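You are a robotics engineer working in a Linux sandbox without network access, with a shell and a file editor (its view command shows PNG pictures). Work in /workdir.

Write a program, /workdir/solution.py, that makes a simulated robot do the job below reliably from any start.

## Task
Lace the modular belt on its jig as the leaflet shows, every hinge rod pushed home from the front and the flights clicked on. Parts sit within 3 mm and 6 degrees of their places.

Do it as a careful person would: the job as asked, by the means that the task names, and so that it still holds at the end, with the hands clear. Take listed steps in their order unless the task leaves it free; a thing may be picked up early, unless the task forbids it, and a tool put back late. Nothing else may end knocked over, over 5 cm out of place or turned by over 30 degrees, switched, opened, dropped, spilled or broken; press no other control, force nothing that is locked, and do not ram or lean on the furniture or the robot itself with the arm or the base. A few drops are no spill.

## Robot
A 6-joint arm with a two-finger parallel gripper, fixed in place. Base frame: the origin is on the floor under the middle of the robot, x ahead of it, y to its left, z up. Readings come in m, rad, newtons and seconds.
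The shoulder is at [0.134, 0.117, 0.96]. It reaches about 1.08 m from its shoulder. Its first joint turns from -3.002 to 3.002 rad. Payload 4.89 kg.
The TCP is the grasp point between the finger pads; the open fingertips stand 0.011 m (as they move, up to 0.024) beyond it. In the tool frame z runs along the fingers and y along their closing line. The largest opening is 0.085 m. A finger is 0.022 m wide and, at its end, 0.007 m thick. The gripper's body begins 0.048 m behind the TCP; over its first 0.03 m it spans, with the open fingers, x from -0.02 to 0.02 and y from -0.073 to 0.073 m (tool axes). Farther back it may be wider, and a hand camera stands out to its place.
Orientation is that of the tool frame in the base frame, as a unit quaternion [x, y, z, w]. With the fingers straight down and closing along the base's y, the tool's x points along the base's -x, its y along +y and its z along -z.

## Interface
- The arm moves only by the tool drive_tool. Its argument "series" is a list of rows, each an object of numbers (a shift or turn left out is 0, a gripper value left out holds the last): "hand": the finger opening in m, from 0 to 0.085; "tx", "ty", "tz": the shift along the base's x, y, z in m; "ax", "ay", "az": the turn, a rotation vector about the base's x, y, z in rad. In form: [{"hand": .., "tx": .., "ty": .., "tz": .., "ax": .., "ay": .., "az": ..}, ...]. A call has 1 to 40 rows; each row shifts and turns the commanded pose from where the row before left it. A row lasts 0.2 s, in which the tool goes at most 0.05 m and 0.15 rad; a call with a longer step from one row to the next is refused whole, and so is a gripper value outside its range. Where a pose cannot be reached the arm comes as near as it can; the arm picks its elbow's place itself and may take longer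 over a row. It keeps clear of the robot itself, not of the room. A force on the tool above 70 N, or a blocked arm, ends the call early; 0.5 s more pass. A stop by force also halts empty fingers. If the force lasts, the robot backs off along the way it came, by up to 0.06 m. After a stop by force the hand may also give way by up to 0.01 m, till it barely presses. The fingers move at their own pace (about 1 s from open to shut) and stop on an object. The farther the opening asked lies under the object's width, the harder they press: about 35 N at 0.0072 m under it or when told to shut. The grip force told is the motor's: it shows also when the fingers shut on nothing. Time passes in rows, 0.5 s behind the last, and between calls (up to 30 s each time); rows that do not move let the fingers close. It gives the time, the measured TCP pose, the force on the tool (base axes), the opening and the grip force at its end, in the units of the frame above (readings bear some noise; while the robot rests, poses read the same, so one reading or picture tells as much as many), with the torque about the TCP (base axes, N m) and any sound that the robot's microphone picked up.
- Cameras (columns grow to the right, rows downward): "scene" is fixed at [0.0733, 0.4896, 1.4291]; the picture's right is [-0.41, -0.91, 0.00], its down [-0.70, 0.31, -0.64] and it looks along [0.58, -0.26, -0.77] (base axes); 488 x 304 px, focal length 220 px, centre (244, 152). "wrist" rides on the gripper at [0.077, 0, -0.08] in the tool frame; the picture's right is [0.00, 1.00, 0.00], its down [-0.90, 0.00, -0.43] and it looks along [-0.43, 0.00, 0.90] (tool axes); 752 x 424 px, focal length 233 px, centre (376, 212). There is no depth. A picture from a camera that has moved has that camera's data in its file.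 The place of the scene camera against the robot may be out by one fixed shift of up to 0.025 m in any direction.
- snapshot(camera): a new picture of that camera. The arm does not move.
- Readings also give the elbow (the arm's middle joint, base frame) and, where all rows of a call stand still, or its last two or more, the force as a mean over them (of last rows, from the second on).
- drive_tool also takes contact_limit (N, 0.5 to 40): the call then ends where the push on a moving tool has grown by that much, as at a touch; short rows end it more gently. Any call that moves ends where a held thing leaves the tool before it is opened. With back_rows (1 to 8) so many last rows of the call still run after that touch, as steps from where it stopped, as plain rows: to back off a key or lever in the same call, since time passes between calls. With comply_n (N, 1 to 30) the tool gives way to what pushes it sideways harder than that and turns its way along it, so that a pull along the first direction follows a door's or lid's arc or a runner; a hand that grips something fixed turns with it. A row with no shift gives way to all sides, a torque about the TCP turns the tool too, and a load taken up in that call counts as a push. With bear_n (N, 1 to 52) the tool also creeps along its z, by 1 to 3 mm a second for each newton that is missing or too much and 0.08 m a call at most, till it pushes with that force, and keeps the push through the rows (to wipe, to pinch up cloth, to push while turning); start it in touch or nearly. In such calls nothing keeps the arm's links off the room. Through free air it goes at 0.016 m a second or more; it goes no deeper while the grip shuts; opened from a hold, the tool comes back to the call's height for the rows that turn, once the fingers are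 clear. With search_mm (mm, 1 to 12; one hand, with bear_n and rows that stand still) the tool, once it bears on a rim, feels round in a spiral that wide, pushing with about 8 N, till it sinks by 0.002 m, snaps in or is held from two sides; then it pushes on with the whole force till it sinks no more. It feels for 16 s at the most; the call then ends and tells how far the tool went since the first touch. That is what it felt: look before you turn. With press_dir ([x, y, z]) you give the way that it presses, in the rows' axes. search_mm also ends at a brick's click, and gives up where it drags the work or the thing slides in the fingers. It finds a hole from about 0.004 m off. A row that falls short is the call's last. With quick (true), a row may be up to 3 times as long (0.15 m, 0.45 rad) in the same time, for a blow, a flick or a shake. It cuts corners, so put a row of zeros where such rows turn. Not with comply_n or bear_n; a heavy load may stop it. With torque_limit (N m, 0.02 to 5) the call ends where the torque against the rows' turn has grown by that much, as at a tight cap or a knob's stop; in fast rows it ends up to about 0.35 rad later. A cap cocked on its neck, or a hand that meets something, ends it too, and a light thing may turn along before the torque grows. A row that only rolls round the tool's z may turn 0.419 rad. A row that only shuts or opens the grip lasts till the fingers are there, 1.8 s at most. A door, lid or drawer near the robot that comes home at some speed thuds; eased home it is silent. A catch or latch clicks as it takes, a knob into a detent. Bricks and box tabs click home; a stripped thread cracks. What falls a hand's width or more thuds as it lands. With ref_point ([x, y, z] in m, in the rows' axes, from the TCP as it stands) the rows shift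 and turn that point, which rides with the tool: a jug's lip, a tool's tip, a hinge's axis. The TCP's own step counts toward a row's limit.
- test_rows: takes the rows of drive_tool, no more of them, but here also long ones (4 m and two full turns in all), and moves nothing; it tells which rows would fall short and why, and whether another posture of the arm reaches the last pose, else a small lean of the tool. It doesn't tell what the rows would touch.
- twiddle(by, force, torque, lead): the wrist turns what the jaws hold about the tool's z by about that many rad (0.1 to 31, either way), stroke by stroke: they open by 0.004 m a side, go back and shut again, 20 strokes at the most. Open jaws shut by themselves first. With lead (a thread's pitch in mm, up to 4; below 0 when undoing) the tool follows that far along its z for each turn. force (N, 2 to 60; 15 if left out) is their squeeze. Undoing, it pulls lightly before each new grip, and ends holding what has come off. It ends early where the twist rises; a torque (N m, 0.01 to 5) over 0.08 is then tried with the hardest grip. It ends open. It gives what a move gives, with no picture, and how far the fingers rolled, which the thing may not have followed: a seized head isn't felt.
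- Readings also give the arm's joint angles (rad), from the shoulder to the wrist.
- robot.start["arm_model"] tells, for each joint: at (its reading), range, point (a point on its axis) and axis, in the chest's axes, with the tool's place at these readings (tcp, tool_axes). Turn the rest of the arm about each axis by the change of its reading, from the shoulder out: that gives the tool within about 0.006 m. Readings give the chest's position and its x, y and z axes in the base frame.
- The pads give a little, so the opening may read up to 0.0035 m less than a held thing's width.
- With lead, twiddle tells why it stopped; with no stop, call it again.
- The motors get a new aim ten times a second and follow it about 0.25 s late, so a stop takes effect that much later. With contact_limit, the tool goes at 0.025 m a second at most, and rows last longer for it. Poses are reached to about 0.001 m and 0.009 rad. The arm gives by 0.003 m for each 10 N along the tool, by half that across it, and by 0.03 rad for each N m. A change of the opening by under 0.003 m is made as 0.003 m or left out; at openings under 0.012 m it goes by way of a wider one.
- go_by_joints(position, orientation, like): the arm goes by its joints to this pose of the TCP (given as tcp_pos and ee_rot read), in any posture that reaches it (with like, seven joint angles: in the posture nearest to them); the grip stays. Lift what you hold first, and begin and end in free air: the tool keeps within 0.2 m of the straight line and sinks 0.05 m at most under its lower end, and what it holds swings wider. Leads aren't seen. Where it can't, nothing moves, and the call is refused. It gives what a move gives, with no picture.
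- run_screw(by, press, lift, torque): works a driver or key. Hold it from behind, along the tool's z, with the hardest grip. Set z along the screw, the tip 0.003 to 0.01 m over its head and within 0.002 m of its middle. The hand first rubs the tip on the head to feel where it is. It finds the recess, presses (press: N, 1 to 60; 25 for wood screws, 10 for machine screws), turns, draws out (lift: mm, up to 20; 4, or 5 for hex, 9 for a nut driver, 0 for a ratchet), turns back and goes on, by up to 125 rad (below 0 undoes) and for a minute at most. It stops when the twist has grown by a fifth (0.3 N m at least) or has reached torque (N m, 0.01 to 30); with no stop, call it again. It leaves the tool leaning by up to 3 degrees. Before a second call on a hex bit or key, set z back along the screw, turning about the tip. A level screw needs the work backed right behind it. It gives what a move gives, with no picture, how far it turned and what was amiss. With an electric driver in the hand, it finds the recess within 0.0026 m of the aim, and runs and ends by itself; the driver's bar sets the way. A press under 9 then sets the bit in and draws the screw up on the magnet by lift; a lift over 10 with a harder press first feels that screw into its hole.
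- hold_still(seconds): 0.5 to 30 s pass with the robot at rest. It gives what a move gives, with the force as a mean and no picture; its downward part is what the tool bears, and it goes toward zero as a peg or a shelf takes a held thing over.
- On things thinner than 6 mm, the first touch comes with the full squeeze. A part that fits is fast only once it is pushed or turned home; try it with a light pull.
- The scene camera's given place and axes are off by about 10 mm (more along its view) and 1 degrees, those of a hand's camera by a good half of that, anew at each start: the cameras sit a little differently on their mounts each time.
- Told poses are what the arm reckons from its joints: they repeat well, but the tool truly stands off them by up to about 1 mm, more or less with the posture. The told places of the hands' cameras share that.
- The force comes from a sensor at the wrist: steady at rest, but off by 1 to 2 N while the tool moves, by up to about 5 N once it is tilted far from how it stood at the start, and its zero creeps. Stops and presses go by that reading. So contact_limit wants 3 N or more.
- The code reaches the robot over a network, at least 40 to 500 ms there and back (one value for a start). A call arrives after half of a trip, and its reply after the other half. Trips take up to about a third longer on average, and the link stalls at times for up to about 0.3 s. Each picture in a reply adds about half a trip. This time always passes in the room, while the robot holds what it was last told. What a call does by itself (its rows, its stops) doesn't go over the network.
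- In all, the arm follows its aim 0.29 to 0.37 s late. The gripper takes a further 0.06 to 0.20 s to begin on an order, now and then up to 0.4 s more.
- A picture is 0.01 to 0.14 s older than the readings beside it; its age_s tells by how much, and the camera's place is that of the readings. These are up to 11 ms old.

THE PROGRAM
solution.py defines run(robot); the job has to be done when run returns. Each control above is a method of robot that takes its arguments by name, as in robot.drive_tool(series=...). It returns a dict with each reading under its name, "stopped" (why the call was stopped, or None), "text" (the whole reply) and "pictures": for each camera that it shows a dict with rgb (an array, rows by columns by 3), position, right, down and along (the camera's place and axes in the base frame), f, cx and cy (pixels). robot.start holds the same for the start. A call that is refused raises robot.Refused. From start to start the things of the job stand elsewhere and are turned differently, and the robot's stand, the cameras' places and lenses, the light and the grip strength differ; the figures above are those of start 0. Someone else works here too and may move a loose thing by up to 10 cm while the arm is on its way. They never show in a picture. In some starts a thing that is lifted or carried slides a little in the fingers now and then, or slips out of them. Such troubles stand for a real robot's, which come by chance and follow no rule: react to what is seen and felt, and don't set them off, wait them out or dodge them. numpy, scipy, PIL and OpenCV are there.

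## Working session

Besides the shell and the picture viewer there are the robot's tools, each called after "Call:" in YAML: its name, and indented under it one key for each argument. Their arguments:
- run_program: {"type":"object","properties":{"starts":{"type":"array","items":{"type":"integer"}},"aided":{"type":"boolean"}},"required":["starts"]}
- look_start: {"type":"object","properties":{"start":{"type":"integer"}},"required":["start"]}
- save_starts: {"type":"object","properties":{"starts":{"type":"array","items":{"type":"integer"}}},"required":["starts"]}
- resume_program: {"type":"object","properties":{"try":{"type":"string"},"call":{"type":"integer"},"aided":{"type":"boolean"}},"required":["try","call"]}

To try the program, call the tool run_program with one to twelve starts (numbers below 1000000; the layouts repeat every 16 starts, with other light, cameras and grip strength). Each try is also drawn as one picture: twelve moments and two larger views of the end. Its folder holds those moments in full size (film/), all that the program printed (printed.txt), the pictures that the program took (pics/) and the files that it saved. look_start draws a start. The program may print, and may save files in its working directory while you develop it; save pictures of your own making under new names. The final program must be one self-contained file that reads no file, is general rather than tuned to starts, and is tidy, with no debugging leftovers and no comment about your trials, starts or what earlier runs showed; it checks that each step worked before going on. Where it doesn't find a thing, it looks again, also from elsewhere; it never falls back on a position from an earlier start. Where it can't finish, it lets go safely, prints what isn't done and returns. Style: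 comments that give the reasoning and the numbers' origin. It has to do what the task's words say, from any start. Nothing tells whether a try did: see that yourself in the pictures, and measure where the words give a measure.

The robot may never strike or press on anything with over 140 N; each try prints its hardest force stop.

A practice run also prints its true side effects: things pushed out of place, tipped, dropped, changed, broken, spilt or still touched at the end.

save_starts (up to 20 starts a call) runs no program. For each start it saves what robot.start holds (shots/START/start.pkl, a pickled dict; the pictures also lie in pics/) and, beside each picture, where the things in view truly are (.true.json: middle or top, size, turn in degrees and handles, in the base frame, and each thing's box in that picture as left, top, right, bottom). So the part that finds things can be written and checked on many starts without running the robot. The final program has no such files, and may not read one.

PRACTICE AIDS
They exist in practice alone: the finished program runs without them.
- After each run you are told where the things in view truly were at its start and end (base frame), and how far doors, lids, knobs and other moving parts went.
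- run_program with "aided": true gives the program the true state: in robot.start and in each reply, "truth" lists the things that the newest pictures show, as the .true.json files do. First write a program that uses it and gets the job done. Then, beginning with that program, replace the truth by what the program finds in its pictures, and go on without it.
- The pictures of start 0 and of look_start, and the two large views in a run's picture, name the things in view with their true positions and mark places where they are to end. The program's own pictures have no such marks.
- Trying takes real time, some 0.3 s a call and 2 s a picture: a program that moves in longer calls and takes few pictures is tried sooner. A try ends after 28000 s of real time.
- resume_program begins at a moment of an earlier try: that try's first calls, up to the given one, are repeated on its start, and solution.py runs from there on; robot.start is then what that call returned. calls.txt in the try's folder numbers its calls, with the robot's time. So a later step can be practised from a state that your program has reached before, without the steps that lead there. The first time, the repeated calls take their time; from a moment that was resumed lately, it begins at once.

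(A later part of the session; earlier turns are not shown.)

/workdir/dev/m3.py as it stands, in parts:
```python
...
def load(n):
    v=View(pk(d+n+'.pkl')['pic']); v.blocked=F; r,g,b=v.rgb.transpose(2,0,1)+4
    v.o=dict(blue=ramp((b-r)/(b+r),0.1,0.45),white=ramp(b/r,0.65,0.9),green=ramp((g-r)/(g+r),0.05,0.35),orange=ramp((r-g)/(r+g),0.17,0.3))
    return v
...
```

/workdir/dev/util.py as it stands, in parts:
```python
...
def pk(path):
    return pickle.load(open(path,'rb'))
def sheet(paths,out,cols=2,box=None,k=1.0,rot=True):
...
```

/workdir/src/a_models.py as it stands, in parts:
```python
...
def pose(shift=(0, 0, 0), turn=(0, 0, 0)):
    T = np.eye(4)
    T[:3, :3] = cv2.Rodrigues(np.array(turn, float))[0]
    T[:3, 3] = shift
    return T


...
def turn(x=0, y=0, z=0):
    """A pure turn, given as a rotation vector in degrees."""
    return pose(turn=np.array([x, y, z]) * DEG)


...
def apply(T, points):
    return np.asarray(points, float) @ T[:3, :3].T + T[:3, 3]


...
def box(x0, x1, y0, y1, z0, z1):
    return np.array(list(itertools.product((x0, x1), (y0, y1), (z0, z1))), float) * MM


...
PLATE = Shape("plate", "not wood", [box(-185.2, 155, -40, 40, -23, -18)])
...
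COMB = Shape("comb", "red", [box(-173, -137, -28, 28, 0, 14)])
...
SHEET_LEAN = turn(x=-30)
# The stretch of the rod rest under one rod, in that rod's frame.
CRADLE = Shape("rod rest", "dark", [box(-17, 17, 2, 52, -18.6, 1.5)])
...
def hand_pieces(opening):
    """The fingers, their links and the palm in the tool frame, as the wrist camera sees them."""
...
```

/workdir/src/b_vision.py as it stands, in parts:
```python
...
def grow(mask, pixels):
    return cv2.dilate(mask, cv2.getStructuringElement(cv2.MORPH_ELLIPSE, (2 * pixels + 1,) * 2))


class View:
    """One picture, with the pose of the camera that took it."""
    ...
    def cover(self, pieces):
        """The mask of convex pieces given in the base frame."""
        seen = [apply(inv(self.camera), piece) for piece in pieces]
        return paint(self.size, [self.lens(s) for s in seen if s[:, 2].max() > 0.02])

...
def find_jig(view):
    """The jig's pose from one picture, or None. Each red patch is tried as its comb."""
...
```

```bash
cd /workdir && cat src/b_vision.py && cat dev/util.py && cat dev/t1.py && cat dev/xlib.py
```

```text
# -------------------------------------------------------------------------------- vision

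# The colour maps below are ratios between channels, taken after the bench's pine has been
# scaled to this tone; that takes out brightness and colour cast.
PINE = np.array([210.0, 170.0, 115.0])


def pine_mask(rgb):
    hue, saturation, value = cv2.split(cv2.cvtColor(rgb, cv2.COLOR_RGB2HSV))
    return (hue > 10) & (hue < 25) & (saturation > 55) & (saturation < 170) & (value > 70)


def sample(image, pixels):
    """The image at fractional pixels, which are given as an array (rows, columns, 2)."""
    pixels = np.asarray(pixels, np.float32)
    return cv2.remap(image, pixels[..., 0], pixels[..., 1], cv2.INTER_CUBIC,
                     borderMode=cv2.BORDER_REPLICATE)


def paint(size, outlines):
    """A mask (rows, columns) that is 1 inside the convex hull of each set of pixels."""
    mask = np.zeros(size, np.uint8)
    for pixels in outlines:
        sixteenths = np.round(np.clip(pixels, -4000, 4000) * 16).astype(np.int32)
        cv2.fillConvexPoly(mask, cv2.convexHull(sixteenths), 1, cv2.LINE_8, 4)
    return mask


def grow(mask, pixels):
    return cv2.dilate(mask, cv2.getStructuringElement(cv2.MORPH_ELLIPSE, (2 * pixels + 1,) * 2))


class View:
    """One picture, with the pose of the camera that took it."""

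    def __init__(self, picture, mount=np.eye(4)):
        raw = np.ascontiguousarray(picture["rgb"], np.uint8)
        self.pine = pine_mask(raw)
        gain = PINE / np.median(raw[self.pine], 0) if self.pine.mean() > 0.02 else 1
        self.rgb = (raw * gain).astype(np.float32)
        self.size = raw.shape[:2]
        self.focal = picture["f"]
        self.centre = np.array([picture["cx"], picture["cy"]]) - 0.5
        axes = np.stack([picture["right"], picture["down"], picture["along"]], 1)
        self.told = pose(picture["position"], rotvec(axes))
        self.camera = self.told @ mount
        self.blocked = np.zeros(self.size, np.uint8)
        self.maps = {}

    def colour(self, name):
        """A map from 0 to 1 of how surely each pixel has this colour.

        Each ramp spans the gap between a part's own ratio and that of its nearest
        look-alike: the jig's steel for blue, the floor for green, shaded pine for orange.
        """
        if name not in self.maps:
            r, g, b = cv2.split(self.rgb + 4)
            rules = {
                "blue": lambda: ramp((b - r) / (b + r), 0.2, 0.42),
                "green": lambda: ramp((g - np.maximum(r, b)) / (g + np.maximum(r, b)), 0.06, 0.2),
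                "orange": lambda: ramp((r - g) / (r + g), 0.18, 0.28) * ramp(g / b, 1.1, 1.4),
                "red": lambda: ramp((r - g) / (r + g), 0.2, 0.4) * ramp(g / b, 1.7, 1.3),
                "not wood": lambda: ramp(b / r, 0.62, 0.85),
                "white": lambda: (self.colour("not wood") * ramp(g, 60, 110)
                                  * ramp(np.maximum(b, g) / r, 1.7, 1.4)),
                "dark": lambda: ramp(g, 120, 70),
                # Darker than its surroundings, however the steel bed happens to shine.
                "spot": lambda: ramp(g / cv2.morphologyEx(g, cv2.MORPH_CLOSE, np.ones((41, 41))),
                                     0.85, 0.55),
            }
            self.maps[name] = rules[name]().astype(np.float32)
        return self.maps[name]

    def lens(self, seen):
        """Pixels of points given in the camera's frame."""
        return seen[..., :2] / np.maximum(seen[..., 2:], 5 * MM) * self.focal + self.centre

    def pixels(self, points):
        return self.lens(apply(inv(self.camera), points))

    def on_level(self, pixels, height):
        """Where the rays through these pixels meet a level plane."""
        slopes = (np.asarray(pixels, float) - self.centre) / self.focal
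        rays = np.concatenate([slopes, np.ones_like(slopes[..., :1])], -1) @ self.camera[:3, :3].T
        eye = self.camera[:3, 3]
        return eye + rays * (height - eye[2]) / np.minimum(rays[..., 2:], -1e-3)

    def cover(self, pieces):
        """The mask of convex pieces given in the base frame."""
        seen = [apply(inv(self.camera), piece) for piece in pieces]
        return paint(self.size, [self.lens(s) for s in seen if s[:, 2].max() > 0.02])

    def inside(self, pixels, margin=0):
        return ((pixels >= margin) & (pixels <= np.array(self.size[::-1]) - 1 - margin)).all(-1)


def placed(shape, T):
    return [apply(T, piece) for piece in shape.pieces]


def outline(view, to_camera, shape, blocked):
    """Points along a shape's visible outline: (model points, pixels, outward normals)."""
    rims = []
    for piece in shape.pieces:
        seen = apply(to_camera, piece)
        if seen[:, 2].min() > 0.02:
            pixels = view.lens(seen)
            order = cv2.convexHull(pixels.astype(np.float32), returnPoints=False)[:, 0]
            sides = np.roll(pixels[order], -1, 0) - pixels[order]
            lengths = np.linalg.norm(sides, axis=1) + 1e-9
            normals = sides[:, ::-1] * [1, -1] / lengths[:, None]
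            rims.append((piece[order], seen[order, 2], pixels[order], sides, lengths, normals))
    found = [np.zeros((0, 7))]
    for rim in rims:
        corners, depths, starts, sides, lengths, normals = rim
        marks = np.r_[0, np.cumsum(lengths)]
        along = np.arange(1, marks[-1], max(1.5, marks[-1] / 250))
        i = np.searchsorted(marks, along) - 1
        j = (i + 1) % len(corners)
        share = (along - marks[i]) / lengths[i]
        pixels = starts[i] + sides[i] * share[:, None]
        keep = view.inside(pixels, 4)
        # Blur rounds sharp corners off, and where two pieces meet there is no outline.
        for mark in marks[:-1][(normals * np.roll(normals, 1, 0)).sum(1) < 0.7]:
            keep &= abs((along - mark + marks[-1] / 2) % marks[-1] - marks[-1] / 2) > 1.2
        for other in rims:
            if other is not rim:
                beyond = (pixels + 1.5 * normals[i]) @ other[5].T - (other[2] * other[5]).sum(1)
                keep &= beyond.max(1) > 0.5
        share = (share * depths[i] / (share * depths[i] + (1 - share) * depths[j]))[:, None]
        found.append(np.c_[corners[i] * (1 - share) + corners[j] * share, pixels, normals[i]][keep])
    found = np.vstack(found)
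    column, row = np.round(found[:, 3:5]).astype(int).T
    found = found[blocked[row, column] == 0]
    return found[:, :3], found[:, 3:5], found[:, 5:]


def find_edges(view, colour, pixels, normals, reach):
    """How far along each normal the picture's edge lies (pixels), and whether there is one.

    The edge is the steepest change in the picture at which the part's colour ends.
    """
    steps = np.arange(-reach - 2.5, reach + 2.6, 0.5)
    lines = pixels[:, None] + normals[:, None] * steps[:, None]
    across = (normals[:, ::-1] * [-0.7, 0.7])[:, None]
    profile = sum(sample(view.rgb, lines + k * across) for k in (-1, 0, 1)) / 3
    likeness = sample(view.colour(colour), lines)
    slope = np.linalg.norm(profile[:, 2:] - profile[:, :-2], axis=2)
    before, here, after = slope[:, 2:-4], slope[:, 3:-3], slope[:, 4:-2]
    ends = np.clip(likeness[:, :-8] - likeness[:, 8:], 0, 1)
    steps = steps[4:-4]
    merit = here * ends * ((here > before) & (here >= after) & (ends > 0.25) & (here > 5))
    best = np.arange(len(pixels)), (merit * np.exp(-0.5 * (steps / (reach + 0.5)) ** 2)).argmax(1)
    bend = np.minimum(before[best] - 2 * here[best] + after[best], -1e-6)
    fine = np.clip((before[best] - after[best]) / (2 * bend), -0.5, 0.5)
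    return steps[best[1]] + 0.5 * fine, merit[best] > 0


class Fit:
    """Fits a pose so that a model's outline falls on the edges of one or more pictures.

    `layers` lists (view, shape, mask of hidden pixels). The pose may move from `guess` along
    and about the axes of `frame`; `spread` gives the expected size of these six moves (mm and
    degrees) and `mount_spread` that of the camera's on its mount. A last unknown takes up
    the fraction of a pixel by which blur fattens or thins every outline.
    """
    NOISE = 0.5  # pixels; more than one edge's own scatter, since neighbours err together

    def __init__(self, layers, guess, frame, spread, reaches=(5, 4, 3, 2, 2, 1.5),
                 mount_spread=(0,) * 6, start=(0,) * 6):
        self.guess, self.frame = guess, frame
        self.scale = np.r_[spread, mount_spread, 0.3]
        free = np.flatnonzero(self.scale)
        x = np.r_[start, np.zeros(7)]
        self.support = self.count = 0
        for reach in reaches:
            edges, total = self._edges(x, layers, reach)
            if sum(len(edge[1]) for edge in edges) < 8:
                self.support = 0
                break
            for _ in range(3):
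                errors = self._errors(x, edges)
                slopes = np.stack([self._errors(x + 0.01 * np.eye(13)[k], edges) - errors
                                   for k in free], 1) * 100 / self.NOISE
                weighted = slopes.T / (1 + (errors / (0.3 * reach)) ** 2)
                prior = self.scale[free] ** -2.0
                x[free] -= np.linalg.solve(weighted @ slopes + np.diag(prior),
                                           weighted @ errors / self.NOISE + prior * x[free])
            self.count = int((abs(self._errors(x, edges)) < 0.8).sum())
            self.support = self.count / total
        self.moved = x[:6]
        self.pose, self.mount = self._poses(x)

    def _poses(self, x):
        moved = self.frame @ pose(x[:3] * MM, x[3:6] * DEG) @ inv(self.frame) @ self.guess
        return moved, pose(x[6:9] * MM, x[9:12] * DEG)

    def _edges(self, x, layers, reach):
        T, mount = self._poses(x)
        edges, total = [], 0
        for view, shape, hidden in layers:
            points, pixels, normals = outline(view, inv(view.camera @ mount) @ T, shape, hidden)
            if len(points):
                off, good = find_edges(view, shape.colour, pixels, normals, reach)
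                edges.append((view, points[good], normals[good],
                              ((pixels * normals).sum(1) + off)[good]))
                total += len(points)
        return edges, total

    def _errors(self, x, edges):
        T, mount = self._poses(x)
        return np.concatenate([
            (view.lens(apply(inv(view.camera @ mount) @ T, points)) * normals).sum(1) + x[12] - at
            for view, points, normals, at in edges])


def agreement(view, shape, T, hidden):
    """How well a part's colour fills its silhouette and stops there.

    Gives the share that is filled, the share of a rim round it that has the colour too, and
    the share of the silhouette that is in view at all.
    """
    pixels = view.pixels(apply(T, shape.corners))
    body = view.cover(placed(shape, T))
    rim = grow(body, 4) - grow(body, 1)
    likeness = view.colour(shape.colour)
    seen, seen_rim = (body > 0) & (hidden == 0), (rim > 0) & (hidden == 0)
    if seen.sum() < 20 or not seen_rim.any():
        return 0.0, 1.0, 0.0
    return (likeness[seen].mean(), likeness[seen_rim].mean(),
            seen.sum() / body.sum() * view.inside(pixels).mean())


def match_silhouettes(view, shape, signs, window, guesses):
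    """Slides each guess's silhouette over a window of the picture.

    `signs` is +1 on the part's colour, -1 off it and 0 where the picture is hidden. Gives
    (score, pose) for each guess, the best first.
    """
    zoom = min(1.0, 36 / np.ptp(view.pixels(apply(guesses[0], shape.corners)), axis=0).max())
    corner = np.array(window[:2], float)
    warp = np.c_[np.eye(2) * zoom, -corner * zoom]
    patch = cv2.warpAffine(signs, warp, tuple(np.ceil((window[2:] - corner) * zoom).astype(int)))
    results = []
    for T in guesses:
        pieces = [view.pixels(piece) * zoom for piece in placed(shape, T)]
        low = np.vstack(pieces).min(0) - 3
        size = np.ceil(np.vstack(pieces).max(0) - low + 4).astype(int)[::-1]
        if (size > patch.shape).any():
            continue
        body = paint(size, [piece - low for piece in pieces])
        kernel = 2.0 * body - grow(body, 2)
        scores = cv2.matchTemplate(patch, kernel.astype(np.float32), cv2.TM_CCORR)
        _, best, _, at = cv2.minMaxLoc(scores)
        middle = apply(T, shape.middle)
        moved = view.on_level(view.pixels(middle) + corner + (np.array(at) - low) / zoom, middle[2])
        results.append((best / abs(kernel).sum(), pose(moved - middle) @ T))
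    return sorted(results, key=lambda result: -result[0])


def settle(view, shape, guess, hidden, spread=(20, 20, 0.5, 0.5, 0.5, 20)):
    """Fits a part that rests on something level: it is free to slide and turn, little more."""
    return Fit([(view, shape, hidden)], guess, pose(apply(guess, shape.middle)), spread)


def merit(view, shape, fit, hidden):
    """From 0 to 1: how surely the picture shows this part at the fitted pose."""
    filled, spilt, visible = agreement(view, shape, fit.pose, hidden)
    return (filled - spilt) * (0.4 + 0.6 * fit.support) * ramp(visible, 0.45, 0.7)


def find_parts(view, shape, bench, hidden, wanted):
    """All parts of one shape that rest on the bench where `wanted(point)`: [(merit, pose)]."""
    likeness = view.colour(shape.colour) * (hidden == 0)
    signs = ((2 * likeness - 1) * (hidden == 0)).astype(np.float32)
    _, _, blobs, middles = cv2.connectedComponentsWithStats((likeness > 0.5).astype(np.uint8))
    found = []
    for (left, top, width, height, area), middle in sorted(zip(blobs[1:], middles[1:]),
                                                           key=lambda blob: -blob[0][4]):
        spot = view.on_level(middle, bench + 10 * MM) - 10 * MM * UP
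        if area < 20 or not wanted(spot):
            continue
        body = view.cover(placed(shape, pose(spot) @ RESTS[shape][0]))
        if not 0.25 * body.sum() < area < 6 * body.sum():
            continue
        pad = 0.6 * np.ptp(view.pixels(spot + shape.corners), axis=0).max() + 6
        window = np.array([left - pad, top - pad, left + width + pad, top + height + pad])
        # A thin rod misses its silhouette sooner than a broad part does, when turned.
        guesses = [pose(spot) @ turn(z=yaw) @ rest for rest in RESTS[shape]
                   for yaw in range(0, 360, 6 if shape is ROD else 10)]
        # One blob may be two parts that touch in the picture.
        for _ in range(1 + (area > 1.4 * body.sum())):
            fits, tried = [], []
            for score, T in match_silhouettes(view, shape, signs, window, guesses):
                if score < 0.35 or len(tried) == 4:
                    break
                if not any(within(other, T, 6, 13) for other in tried):
                    tried.append(T)
                    fit = settle(view, shape, T, hidden)
                    fits.append((merit(view, shape, fit, hidden), fit.pose))
            best = max(fits, key=lambda result: result[0], default=(0, None))
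            if best[0] < 0.45:
                break
            found.append(best)
            signs[grow(view.cover(placed(shape, best[1])), 1) > 0] = -0.5
    return found


def best_probed(view, probes, spots, yaws):
    """The level pose at which sets of probe points fall best on their colours: (score, pose).

    `probes` lists (points, colour, sign); the score runs from 0 to 1.
    """
    best = (0.0, None)
    for yaw in yaws:
        scores = np.zeros(len(spots))
        for points, colour, sign in probes:
            pixels = view.pixels(spots[:, None] + apply(turn(z=yaw), points))
            seen = view.inside(pixels)
            column, row = np.moveaxis(np.round(pixels * seen[..., None]).astype(int), -1, 0)
            seen &= view.blocked[row, column] == 0
            values = 0.5 + sign * (view.colour(colour)[row, column] - 0.5)
            scores += np.where(seen, values, 0.4).mean(1) / len(probes)
        if scores.max() > best[0]:
            best = scores.max(), pose(spots[scores.argmax()]) @ turn(z=yaw)
    return best


def grid(xs, ys, zs):
    return np.array(list(itertools.product(xs, ys, zs)), float) * MM


def jig_layers(view, jig, others=()):
    """The outlines that locate the jig: its teeth on the bed and its plate on the bench."""
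    def hidden(shapes):
        pieces = [piece for shape in shapes for piece in placed(shape, jig)]
        return view.blocked | grow(view.cover(pieces + list(others)), 3)
    return [(view, TEETH, hidden([COMB])), (view, PLATE, hidden([COMB, BED] + BOLTS))]


def find_jig(view):
    """The jig's pose from one picture, or None. Each red patch is tried as its comb."""
    teeth = np.arange(-3, 4) * PITCH
    comb = np.array([-160, 0, 14]) * MM
    probes = [(grid(teeth, [0], [5]), "dark", 1),
              (grid(teeth + PITCH / 2, (-14, 0, 14), [0]), "white", 1),
              (grid(teeth, (-34, 34), [-18]), "dark", 1),
              (grid((-167, -160), (-20, 0, 20), [14]), "red", 1),
              (hull(grid(teeth, (-50, 50), [-24]), grid([168], (-20, 0, 20), [-24])),
               "not wood", -1)]
    probes = [(points - comb, colour, sign) for points, colour, sign in probes]
    _, _, blobs, middles = cv2.connectedComponentsWithStats(
        (view.colour("red") > 0.4).astype(np.uint8))
    middles = middles[1:][np.argsort(-blobs[1:, 4])[:8]]
    near = range(-15, 16, 5)
    for rise in (0, -0.03, 0.03, -0.06, 0.06) if len(middles) else ():
        level = BENCH_GUESS + rise + BED_HEIGHT * MM + comb[2]
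        spots = (view.on_level(middles, level)[:, None] + grid(near, near, [0])).reshape(-1, 3)
        score, T = best_probed(view, probes, spots, range(0, 360, 2))
        if score > 0.65:
            T = T @ pose(-comb)
            fit = Fit(jig_layers(view, T), T, T, (20, 20, 20, 0, 0, 5), (6, 5, 4, 3, 2, 2))
            if fit.support > 0.5:
                return fit.pose
    return None


def find_leaflet(view, jig):
    """The leaflet's pose, or None. It stands behind the jig, facing about the same way."""
    along, rise = np.linspace(-195, 195, 9), np.linspace(15, 150, 4)
    probes = [(apply(SHEET_LEAN, grid(along, [0], [12])), "white", 1),
              (apply(SHEET_LEAN, grid((-200, 200), [0], rise)), "white", 1),
              (grid(along, [-14], [0]), "white", -1),
              (apply(SHEET_LEAN, grid((-230, 230), [0], rise)), "white", -1)]
    spots = apply(jig, grid(range(-300, 301, 12), range(80, 501, 12), [-BED_HEIGHT]))
    score, T = best_probed(view, probes, spots, bearing(jig[:, 0]) + np.arange(-39, 40, 3))
    if score < 0.7:
        return None
    return Fit([(view, SHEET, view.blocked)], T @ SHEET_LEAN, T, (15, 15, 0, 1, 0, 3)).pose


import json, pickle, numpy as np, cv2
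from PIL import Image
def cam(path):
    c=json.load(open(path.replace('.png','.json')))
    c={k:(np.array(v) if isinstance(v,list) else v) for k,v in c.items()}
    c['rgb']=np.array(Image.open(path).convert('RGB'))
    return c
def ray(c,u,v):
    d=c['along']+c['right']*(u-c['cx'])/c['f']+c['down']*(v-c['cy'])/c['f']
    return d/np.linalg.norm(d)
def onplane(c,u,v,z):
    d=ray(c,u,v); return c['position']+d*(z-c['position'][2])/d[2]
def proj(c,P):
    P=np.asarray(P)-c['position']; z=P@c['along']
    return np.stack([c['cx']+c['f']*(P@c['right'])/z, c['cy']+c['f']*(P@c['down'])/z],-1)
def tri(obs):
    A=np.zeros((3,3));b=np.zeros(3)
    for c,u,v in obs:
        d=ray(c,u,v);M=np.eye(3)-np.outer(d,d);A+=M;b+=M@c['position']
    return np.linalg.solve(A,b)
def zoom(path,box,k,out,grid=0):
    im=Image.open(path).convert('RGB').crop(box)
    im=im.resize((im.width*k,im.height*k),Image.LANCZOS)
    if grid:
        from PIL import ImageDraw
        d=ImageDraw.Draw(im)
        for x in range((box[0]//grid+1)*grid,box[2],grid):
            d.line([((x-box[0])*k,0),((x-box[0])*k,8)],fill=(255,0,0)); d.text(((x-box[0])*k+2,8),str(x),fill=(255,0,0))
        for y in range((box[1]//grid+1)*grid,box[3],grid):
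            d.line([(0,(y-box[1])*k),(8,(y-box[1])*k)],fill=(255,0,0)); d.text((10,(y-box[1])*k-4),str(y),fill=(255,0,0))
    im.save(out)
def pk(path):
    return pickle.load(open(path,'rb'))
def sheet(paths,out,cols=2,box=None,k=1.0,rot=True):
    ims=[]
    for p in paths:
        im=Image.fromarray(pk(p)['pic']['rgb']) if p.endswith('.pkl') else Image.open(p).convert('RGB')
        if box: im=im.crop(box)
        if rot: im=im.rotate(180)
        if k!=1: im=im.resize((int(im.width*k),int(im.height*k)),Image.LANCZOS)
        ims.append(im)
    W,H=ims[0].size; o=Image.new('RGB',(W*cols,H*((len(ims)+cols-1)//cols)))
    for i,im in enumerate(ims): o.paste(im,((i%cols)*W,(i//cols)*H))
    o.save(out)
import sys,time; sys.path.insert(0,'/workdir/dev')
from util import pk,json,Image
exec(open('/workdir/src/a_models.py').read()+open('/workdir/src/b_vision.py').read())
np.set_printoptions(suppress=True,linewidth=200,precision=3)
names={'plain belt module':PLAIN,'studded belt module':STUDDED,'hinge rod':ROD,'belt flight':FLIGHT}
for s in range(16):
    st=pk(f'/workdir/shots/{s}/start.pkl'); v=View(st['pictures']['wrist']); T=pose(st['tcp_pos'],Rotation.from_quat(st['ee_rot']).as_rotvec())
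    v.blocked=grow(v.cover([apply(T,p) for p in hand_pieces(0.085)]),14)
    t0=time.time(); J=find_jig(v); t1=time.time()
    th=json.load(open(f'/workdir/shots/{s}/pics/000_wrist.true.json'))['things']
    hid=v.blocked.copy()
    if J is not None: hid|=v.cover([p for sh in JIG for p in placed(sh,J)])
    out=[]
    for sh in RESTS:
        for m,P in find_parts(v,sh,0.74,hid,lambda p:np.hypot(*p[:2])<1.15):
            c=apply(P,sh.middle); o=min([t for t in th if names.get(t['name']) is sh],key=lambda t:np.linalg.norm(t['centre']-c),default=None)
            out.append(f"{sh.name[0]}{m:.2f}/"+(f"{np.linalg.norm(o['centre']-c)*1e3:.0f}/{(bearing(P[:,1])-90-o['yaw']+180)%360-180:.0f}" if o else '?'))
    print(s,None if J is None else (J[:3,3],round(bearing(J[:,0]),1)),f'{t1-t0:.1f}s {time.time()-t1:.1f}s',' '.join(out))
import numpy as np, pickle, json
from scipy.spatial.transform import Rotation as Rot
CAM_T=np.array([0.077,0,-0.08])
CAM_R=np.array([[0,1,0],[-0.9026,0,-0.4305],[-0.4305,0,0.9026]]).T  # columns right, down, along in tool
def down_R(yaw):
    # fingers down; camera looks toward heading yaw
    return Rot.from_euler('z',yaw).as_matrix()@np.diag([-1.,1,-1])
class Arm:
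    def __init__(s,robot):
        s.r=robot; s.last=robot.start; s.n=0
    @property
    def p(s): return np.array(s.last['tcp_pos'])
    @property
    def R(s): return Rot.from_quat(s.last['ee_rot']).as_matrix()
    def rows(s,p,R,step=0.04,astep=0.14,hand=None,p0=None,R0=None):
        p0=s.p if p0 is None else p0; R0=s.R if R0 is None else R0
        d=np.array(p)-p0; w=Rot.from_matrix(R@R0.T).as_rotvec()
        n=int(max(1,np.ceil(np.linalg.norm(d)/step),np.ceil(np.linalg.norm(w)/astep)))
        row=dict(tx=d[0]/n,ty=d[1]/n,tz=d[2]/n,ax=w[0]/n,ay=w[1]/n,az=w[2]/n)
        if hand is not None: row['hand']=hand
        return [{k:float(v) for k,v in row.items()} for _ in range(n)]
    def drive(s,rows,**kw):
        for i in range(0,len(rows),40):
            s.last=s.r.drive_tool(series=rows[i:i+40],**kw)
            if s.last['stopped']: print('STOP',s.last['stopped']); break
        return s.last
    def go(s,p,R=None,step=0.04,hand=None,**kw):
        R=s.R if R is None else R
        s.drive(s.rows(p,R,step=step,hand=hand),**kw)
        print('go',np.round(p,4),'err mm',np.round((s.p-p)*1e3,1),'deg',np.round(np.degrees(Rot.from_matrix(s.R@R.T).as_rotvec()),2),'F',s.last['force'],'t',s.last['t'],'pics',list(s.last.get('pictures',{})))
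        return s.last
    def snap(s,name=None,camera='wrist'):
        r=s.r.snapshot(camera=camera); p=r['pictures'][camera]
        if name: pickle.dump(dict(pic=p,reply={k:v for k,v in r.items() if k!='pictures'},tcp=s.p,R=s.R),open(name+'.pkl','wb'))
        return p
    def look(s,target,along,dist,heading=None):
        a=np.array(along,float);a/=np.linalg.norm(a)
        h=np.arctan2(a[1],a[0]) if heading is None else heading
        right=np.array([-np.sin(h),np.cos(h),0]); right-=a*(right@a); right/=np.linalg.norm(right)
        C=np.stack([right,np.cross(a,right),a],1); R=Rot.from_matrix(C@CAM_R.T).as_matrix()
        return np.array(target)-a*dist-R@CAM_T,R
```

View /workdir/start0/pics/000_wrist.png

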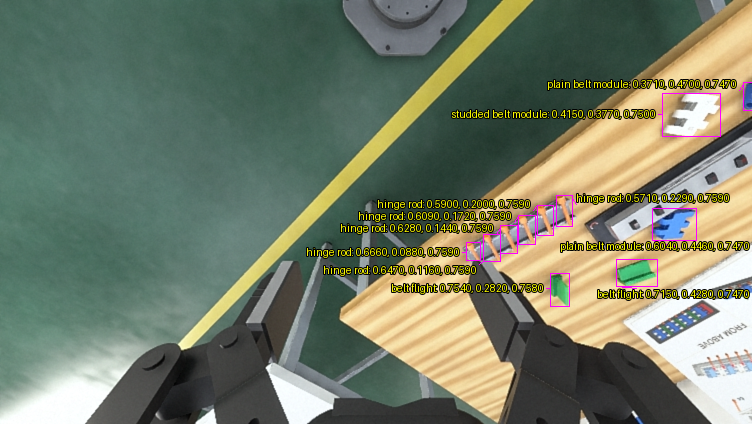

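View /workdir/start0/pics/000_scene.png

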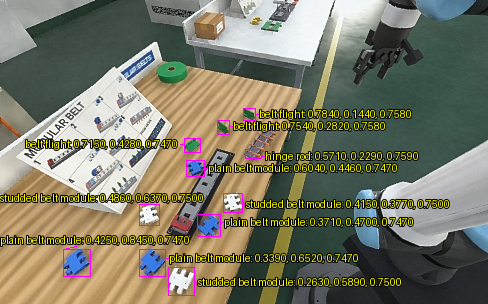

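```bash
cd /workdir && ls runs/003_start0 runs/004_start0 runs/005_start0 | head -150; python3 - <<'E'
import sys; sys.path.insert(0,'dev')
from util import *
import glob
fs=sorted(glob.glob('runs/003_start0/leaf_*.pkl')); print(fs)
sheet(fs[:4],'/tmp/leaf.png',2,None,1.2,True)
st=pk('shots/0/start.pkl'); print(st.keys()); print(st['arm_model']); print(st['text'][:1500])
print(open('shots/0/pics/000_scene.true.json').read()[:1500])
E
```

```text
runs/003_start0:
calls.txt
film
film.png
jig_0.pkl
jig_1.pkl
jig_2.pkl
jig_3.pkl
jig_4.pkl
jig_5.pkl
jig_6.pkl
jig_7.pkl
jig_8.pkl
leaf_00.pkl
leaf_01.pkl
leaf_02.pkl
leaf_10.pkl
leaf_11.pkl
leaf_12.pkl
leaf_20.pkl
leaf_21.pkl
leaf_22.pkl
leaf_all.pkl
pics
printed.txt
solution.py

runs/004_start0:
calls.txt
film
film.png
fing_0.pkl
fing_11.pkl
fing_20.pkl
fing_40.pkl
fing_56.pkl
fing_70.pkl
fing_85.pkl
fl_0.pkl
fl_1.pkl
fl_2.pkl
jig_0.pkl
jig_1.pkl
jig_10.pkl
jig_11.pkl
jig_12.pkl
jig_13.pkl
jig_14.pkl
jig_2.pkl
jig_3.pkl
jig_4.pkl
jig_5.pkl
jig_6.pkl
jig_7.pkl
jig_8.pkl
jig_9.pkl
ly_0.pkl
ly_1.pkl
ly_2.pkl
ly_3.pkl
mod_0.pkl
mod_1.pkl
mod_2.pkl
mod_3.pkl
mod_4.pkl
pics
printed.txt
rod_0.pkl
rod_1.pkl
rod_2.pkl
rod_3.pkl
rod_4.pkl
rod_5.pkl
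solution.py
stud_0.pkl
stud_1.pkl
stud_2.pkl
stud_3.pkl

runs/005_start0:
after0.pkl
after1.pkl
calls.txt
down0.pkl
down1.pkl
film
film.png
grip0.pkl
grip1.pkl
hold0.pkl
hold1.pkl
over0.pkl
over1.pkl
pics
pre0.pkl
pre1.pkl
printed.txt
solution.py
['runs/003_start0/leaf_00.pkl', 'runs/003_start0/leaf_01.pkl', 'runs/003_start0/leaf_02.pkl', 'runs/003_start0/leaf_10.pkl', 'runs/003_start0/leaf_11.pkl', 'runs/003_start0/leaf_12.pkl', 'runs/003_start0/leaf_20.pkl', 'runs/003_start0/leaf_21.pkl', 'runs/003_start0/leaf_22.pkl', 'runs/003_start0/leaf_all.pkl']
dict_keys(['stopped', 'text', 't', 'tcp_pos', 'ee_rot', 'force', 'ft_torque', 'grip_width', 'grasp_force', 'joint angles', 'elbow', 'chest position', 'chest axes', 'pictures', 'arm_model'])
{'at': [-0.56304, -0.19181, 0.0, 1.97938, 1.78861, 1.57132, -0.56147], 'range': [[-2.96706, 2.96706], [-1.65806, 1.95477], [0.0, 0.0], [0.03491, 2.86234], [-1.15192, 4.76475], [-2.96706, 2.96706], [-3.05433, 3.05433]], 'point': [[0.06, 0.0, 0.0], [0.1337, 0.1167, 0.0], [0.1337, 0.1167, 0.0], [-0.0048, 0.0491, 0.4172], [0.319, -0.1552, 0.3329], [0.3868, -0.0478, 0.3329], [0.4714, -0.1012, 0.233]], 'axis': [[0.0, 0.0, 1.0], [0.5337, 0.8457, 0.0], [0.0, 0.0, 0.0], [0.5337, 0.8457, 0.0], [-0.5337, -0.8457, 0.0], [-0.8457, 0.5337, -0.0009], [0.0005, -0.001, -1.0]], 'slides': [False, False, False, False, False, False, False], 'tcp': [0.4715, -0.1014, 0.0909], 'tool_axes': [[-1.0, 0.0014, -0.0005], [0.0014, 1.0, -0.001], [0.0005, -0.001, -1.0]]}
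t: 0.0
tcp_pos: [0.4714, -0.1015, 1.0509]
ee_rot: [0.001, 1.0, -0.001, 0.0]
force: [0.0, 0.0, 0.0]
ft_torque: [0.0, 0.0, 0.0]
grip_width: 0.0852
grasp_force: 0.0
joint angles: [-0.564, -0.192, 0.0, 1.979, 1.789, 1.571, -0.562]
elbow: [-0.005, 0.049, 1.377]
chest position: [-0.0001, -0.0001, 0.9599]
chest axes: [[1.0, 0.0, 0.0], [0.0, 1.0, 0.0], [0.0, 0.0, 1.0]]
{"time_s": 0.0, "things": [{"name": "plain belt module", "centre": [0.371, 0.47, 0.747], "size": [0.054, 0.056, 0.014], "yaw": 27.0, "tilt": 0, "foot_top_z": [0.74, 0.754], "box": [197, 214, 220, 236]}, {"name": "studded belt module", "centre": [0.486, 0.637, 0.75], "size": [0.054, 0.056, 0.02], "yaw": -89.0, "tilt": 0, "foot_top_z": [0.74, 0.759], "box": [139, 204, 159, 225]}, {"name": "plain belt module", "centre": [0.339, 0.652, 0.747], "size": [0.054, 0.056, 0.014], "yaw": -61.0, "tilt": 0, "foot_top_z": [0.74, 0.754], "box": [139, 249, 165, 276]}, {"name": "studded belt module", "centre": [0.263, 0.589, 0.75], "size": [0.054, 0.056, 0.02], "yaw": -43.0, "tilt": 0, "foot_top_z": [0.74, 0.759], "box": [168, 267, 194, 295]}, {"name": "plain belt module", "centre": [0.425, 0.845, 0.747], "size": [0.054, 0.056, 0.014], "yaw": -68.0, "tilt": 0, "foot_top_z": [0.74, 0.754], "box": [63, 249, 90, 276]}, {"name": "studded belt module", "centre": [0.415, 0.377, 0.75], "size": [0.054, 0.056, 0.02], "yaw": -97.0, "tilt": 0, "foot_top_z": [0.74, 0.759], "box": [223, 193, 242, 212]}, {"name": "plain belt module", "centre": [0.604, 0.446, 0.747], "size": [0.054, 0.056, 0.014], "yaw": 97.0, "tilt": 0, "foot_top_z": [0.74, 0.754], "box": [186, 160, 204, 176]}, {"name": "hinge rod", "centre": [0.571, 0.229, 0.759], "size": [0.011, 0.069, 0.011], "yaw": -56.0, "tilt": 0, "foot_top_z": [0.753, 0.764], "box": [245, 149, 261, 158]},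 {"name": "hinge rod", "centre": [0.59, 0.2, 0.759], "size": [
```

View /tmp/leaf.png

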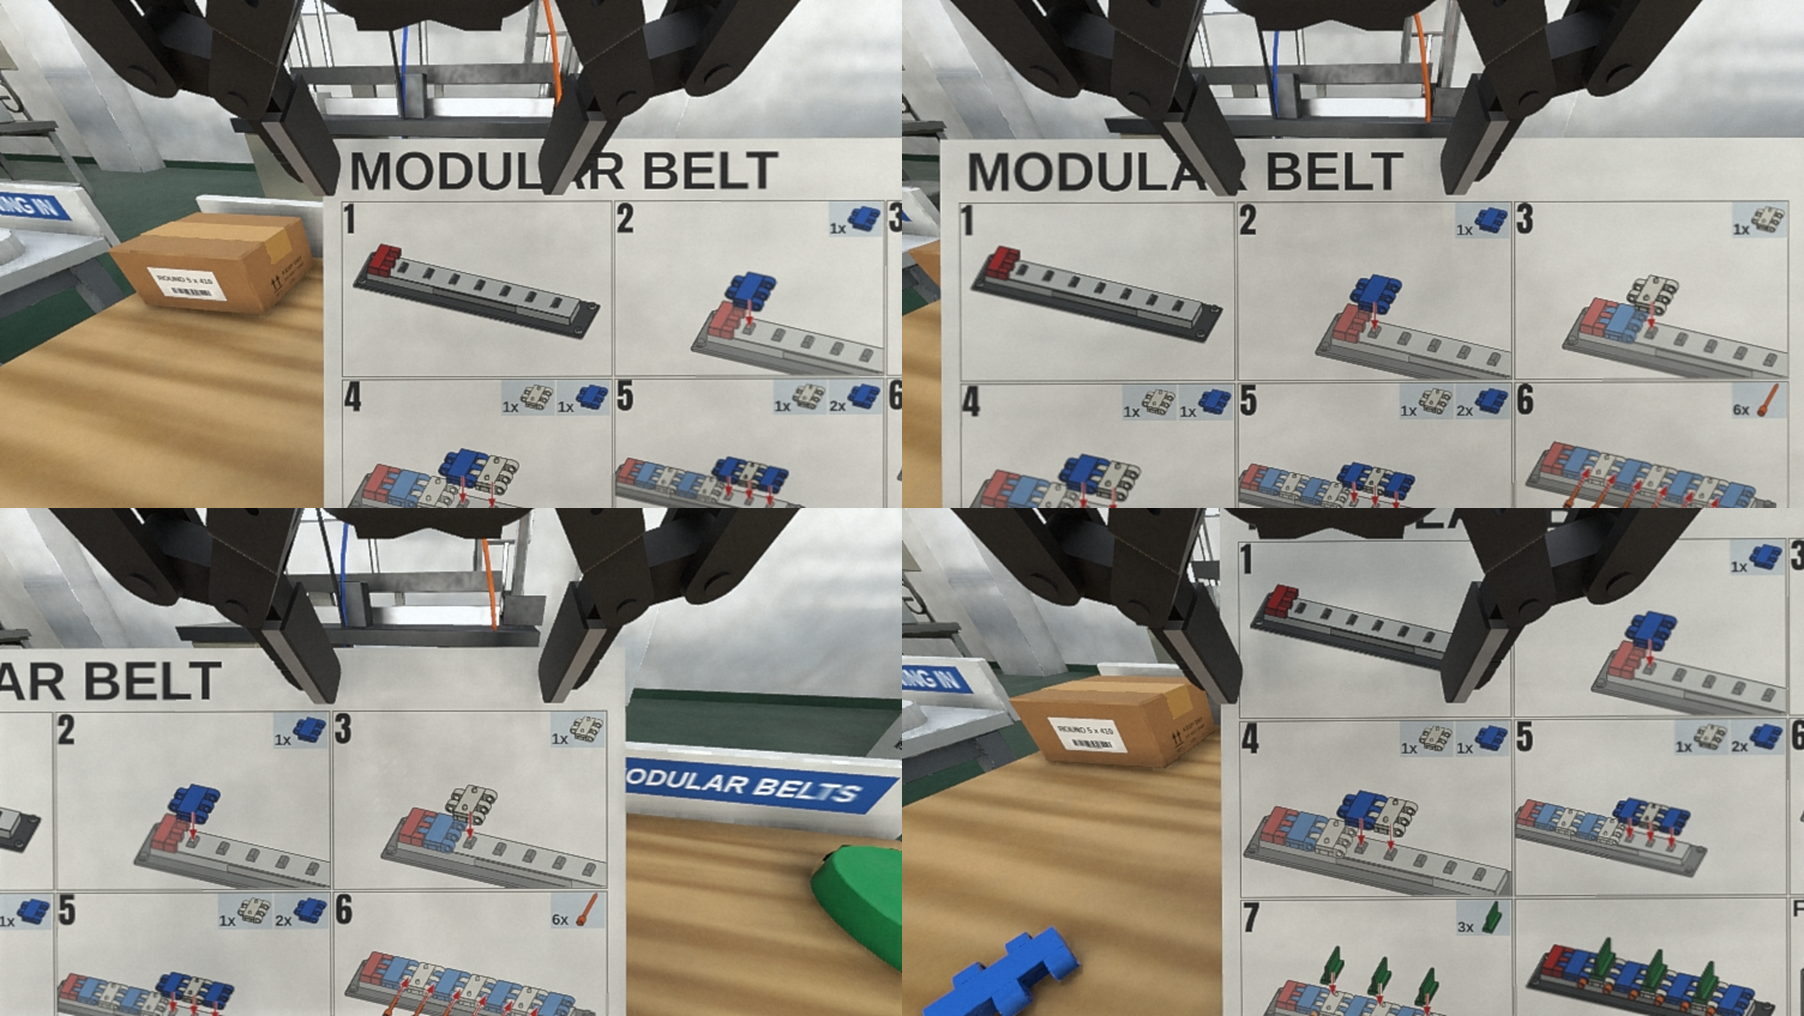

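```bash
cd /workdir && cat > dev/maps.py <<'E'
import sys; sys.path.insert(0,'/workdir/dev')
from util import *
exec(open('/workdir/src/a_models.py').read()+open('/workdir/src/b_vision.py').read())
names={'plain belt module':(40,80,220),'studded belt module':(255,255,255),'hinge rod':(255,120,0),'belt flight':(0,170,60),'rod rest':(60,60,60),'leaflet':(200,200,200)}
tiles=[]
for s in range(16):
    st=pk(f'/workdir/shots/{s}/start.pkl'); v=View(st['pictures']['wrist']); T=pose(st['tcp_pos'],Rotation.from_quat(st['ee_rot']).as_rotvec())
    v.blocked=grow(v.cover([apply(T,p) for p in hand_pieces(0.085)]),14)
    J=find_jig(v)
    th=[]
    for c in ('scene','wrist'):
        for t in json.load(open(f'/workdir/shots/{s}/pics/000_{c}.true.json'))['things']:
            if not any(o['name']==t['name'] and o['centre']==t['centre'] for o in th): th.append(t)
    im=np.full((380,480,3),(170,140,100),np.uint8)
    def px(p):
        q=apply(turn(z=45),np.atleast_2d(p)*[1,1,0]); return np.round(np.c_[240+q[:,0]*400,400-q[:,1]*400+40]).astype(np.int32)
    cv2.circle(im,tuple(int(a) for a in px([0.06,0,0])[0]),int(0.92*400),(255,0,0),1)
    if J is not None:
        cv2.fillConvexPoly(im,cv2.convexHull(px(apply(J,PLATE.corners))),(30,30,30)); cv2.fillConvexPoly(im,cv2.convexHull(px(apply(J,COMB.corners))),(200,0,0))
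    for t in sorted(th,key=lambda t:t['name']=='hinge rod'):
        sx,sy,_=np.array(t['size'])*500
        P=pose(t['centre'])@turn(z=t['yaw'])
        cv2.fillConvexPoly(im,cv2.convexHull(px(apply(P,box(-sx,sx,-sy,sy,0,0)))),names.get(t['name'],(255,0,255)))
        if t.get('tilt',0)>20 and t['name']!='leaflet': cv2.circle(im,tuple(int(a) for a in px(t['centre'])[0]),16,(255,0,0),1)
    cv2.putText(im,f"{s} n={len(th)}",(5,20),0,0.6,(0,0,0),1); im[:2]=0; im[:,:2]=0
    tiles.append(im)
    print(s,sorted(set(t['name'] for t in th)), st['tcp_pos'], st['joint angles'])
Image.fromarray(np.vstack([np.hstack(tiles[i:i+4]) for i in range(0,16,4)])).save('/tmp/maps.png')
E
python3 dev/maps.py | cut -c1-250
```

```text
0 ['belt flight', 'hinge rod', 'plain belt module', 'studded belt module'] [0.4714, -0.1015, 1.0509] [-0.564, -0.192, 0.0, 1.979, 1.789, 1.571, -0.562]
1 ['belt flight', 'plain belt module', 'studded belt module'] [0.033, 0.6332, 1.0641] [1.4, 0.314, 0.0, 1.405, 1.721, 1.571, 1.4]
2 ['belt flight', 'hinge rod', 'plain belt module', 'studded belt module'] [-0.016, 0.5135, 1.0458] [1.457, 0.051, 0.0, 1.768, 1.82, 1.571, 1.457]
3 ['belt flight', 'hinge rod', 'plain belt module', 'studded belt module'] [0.5391, 0.232, 1.0936] [0.197, 0.061, 0.0, 1.635, 1.698, 1.571, 0.195]
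4 ['belt flight', 'hinge rod', 'plain belt module', 'studded belt module'] [0.2595, 0.5702, 1.0202] [1.011, 0.267, 0.0, 1.581, 1.848, 1.571, 1.011]
5 ['belt flight', 'hinge rod', 'plain belt module', 'studded belt module'] [0.539, 0.2838, 1.0572] [0.293, 0.134, 0.0, 1.648, 1.784, 1.571, 0.293]
6 ['belt flight', 'hinge rod', 'plain belt module', 'rod rest', 'studded belt module'] [0.3246, 0.3522, 0.9964] [0.618, -0.106, 0.0, 2.053, 1.946, 1.571, 0.62]
7 ['belt flight', 'hinge rod', 'plain belt module', 'studded belt module'] [0.4132, 0.2766, 1.0641] [0.361, -0.134, 0.0, 1.897, 1.765, 1.569, 0.361]
8 ['belt flight', 'hinge rod', 'plain belt module', 'studded belt module'] [0.2498, 0.4377, 1.0486] [0.876, -0.054, 0.0, 1.866, 1.813, 1.571, 0.876]
9 ['belt flight', 'hinge rod', 'plain belt module', 'studded belt module'] [0.0215, 0.5889, 1.0135] [1.407, 0.239, 0.0, 1.635, 1.874, 1.571, 1.408]
10 ['belt flight', 'hinge rod', 'plain belt module', 'studded belt module'] [0.2665, 0.3913, 1.0604] [0.777, -0.148, 0.0, 1.918, 1.772, 1.571, 0.777]
11 ['belt flight', 'hinge rod', 'plain belt module', 'studded belt module'] [0.6192, 0.0546, 1.0325] [-0.145, 0.161, 0.0, 1.682, 1.843, 1.569, -0.141]
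12 ['belt flight', 'hinge rod', 'plain belt module', 'studded belt module'] [0.3633, 0.3921, 1.0242] [0.639, 0.009, 0.0, 1.869, 1.878, 1.571, 0.635]
13 ['belt flight', 'hinge rod', 'plain belt module', 'studded belt module'] [0.4019, 0.2961, 1.084] [0.412, -0.133, 0.0, 1.845, 1.712, 1.571, 0.414]
14 ['belt flight', 'hinge rod', 'plain belt module', 'studded belt module'] [0.5241, 0.1975, 1.091] [0.134, -0.005, 0.0, 1.709, 1.703, 1.571, 0.134]
15 ['belt flight', 'hinge rod', 'plain belt module', 'studded belt module'] [0.5847, 0.2601, 1.0633] [0.23, 0.201, 0.0, 1.552, 1.751, 1.571, 0.23]
```

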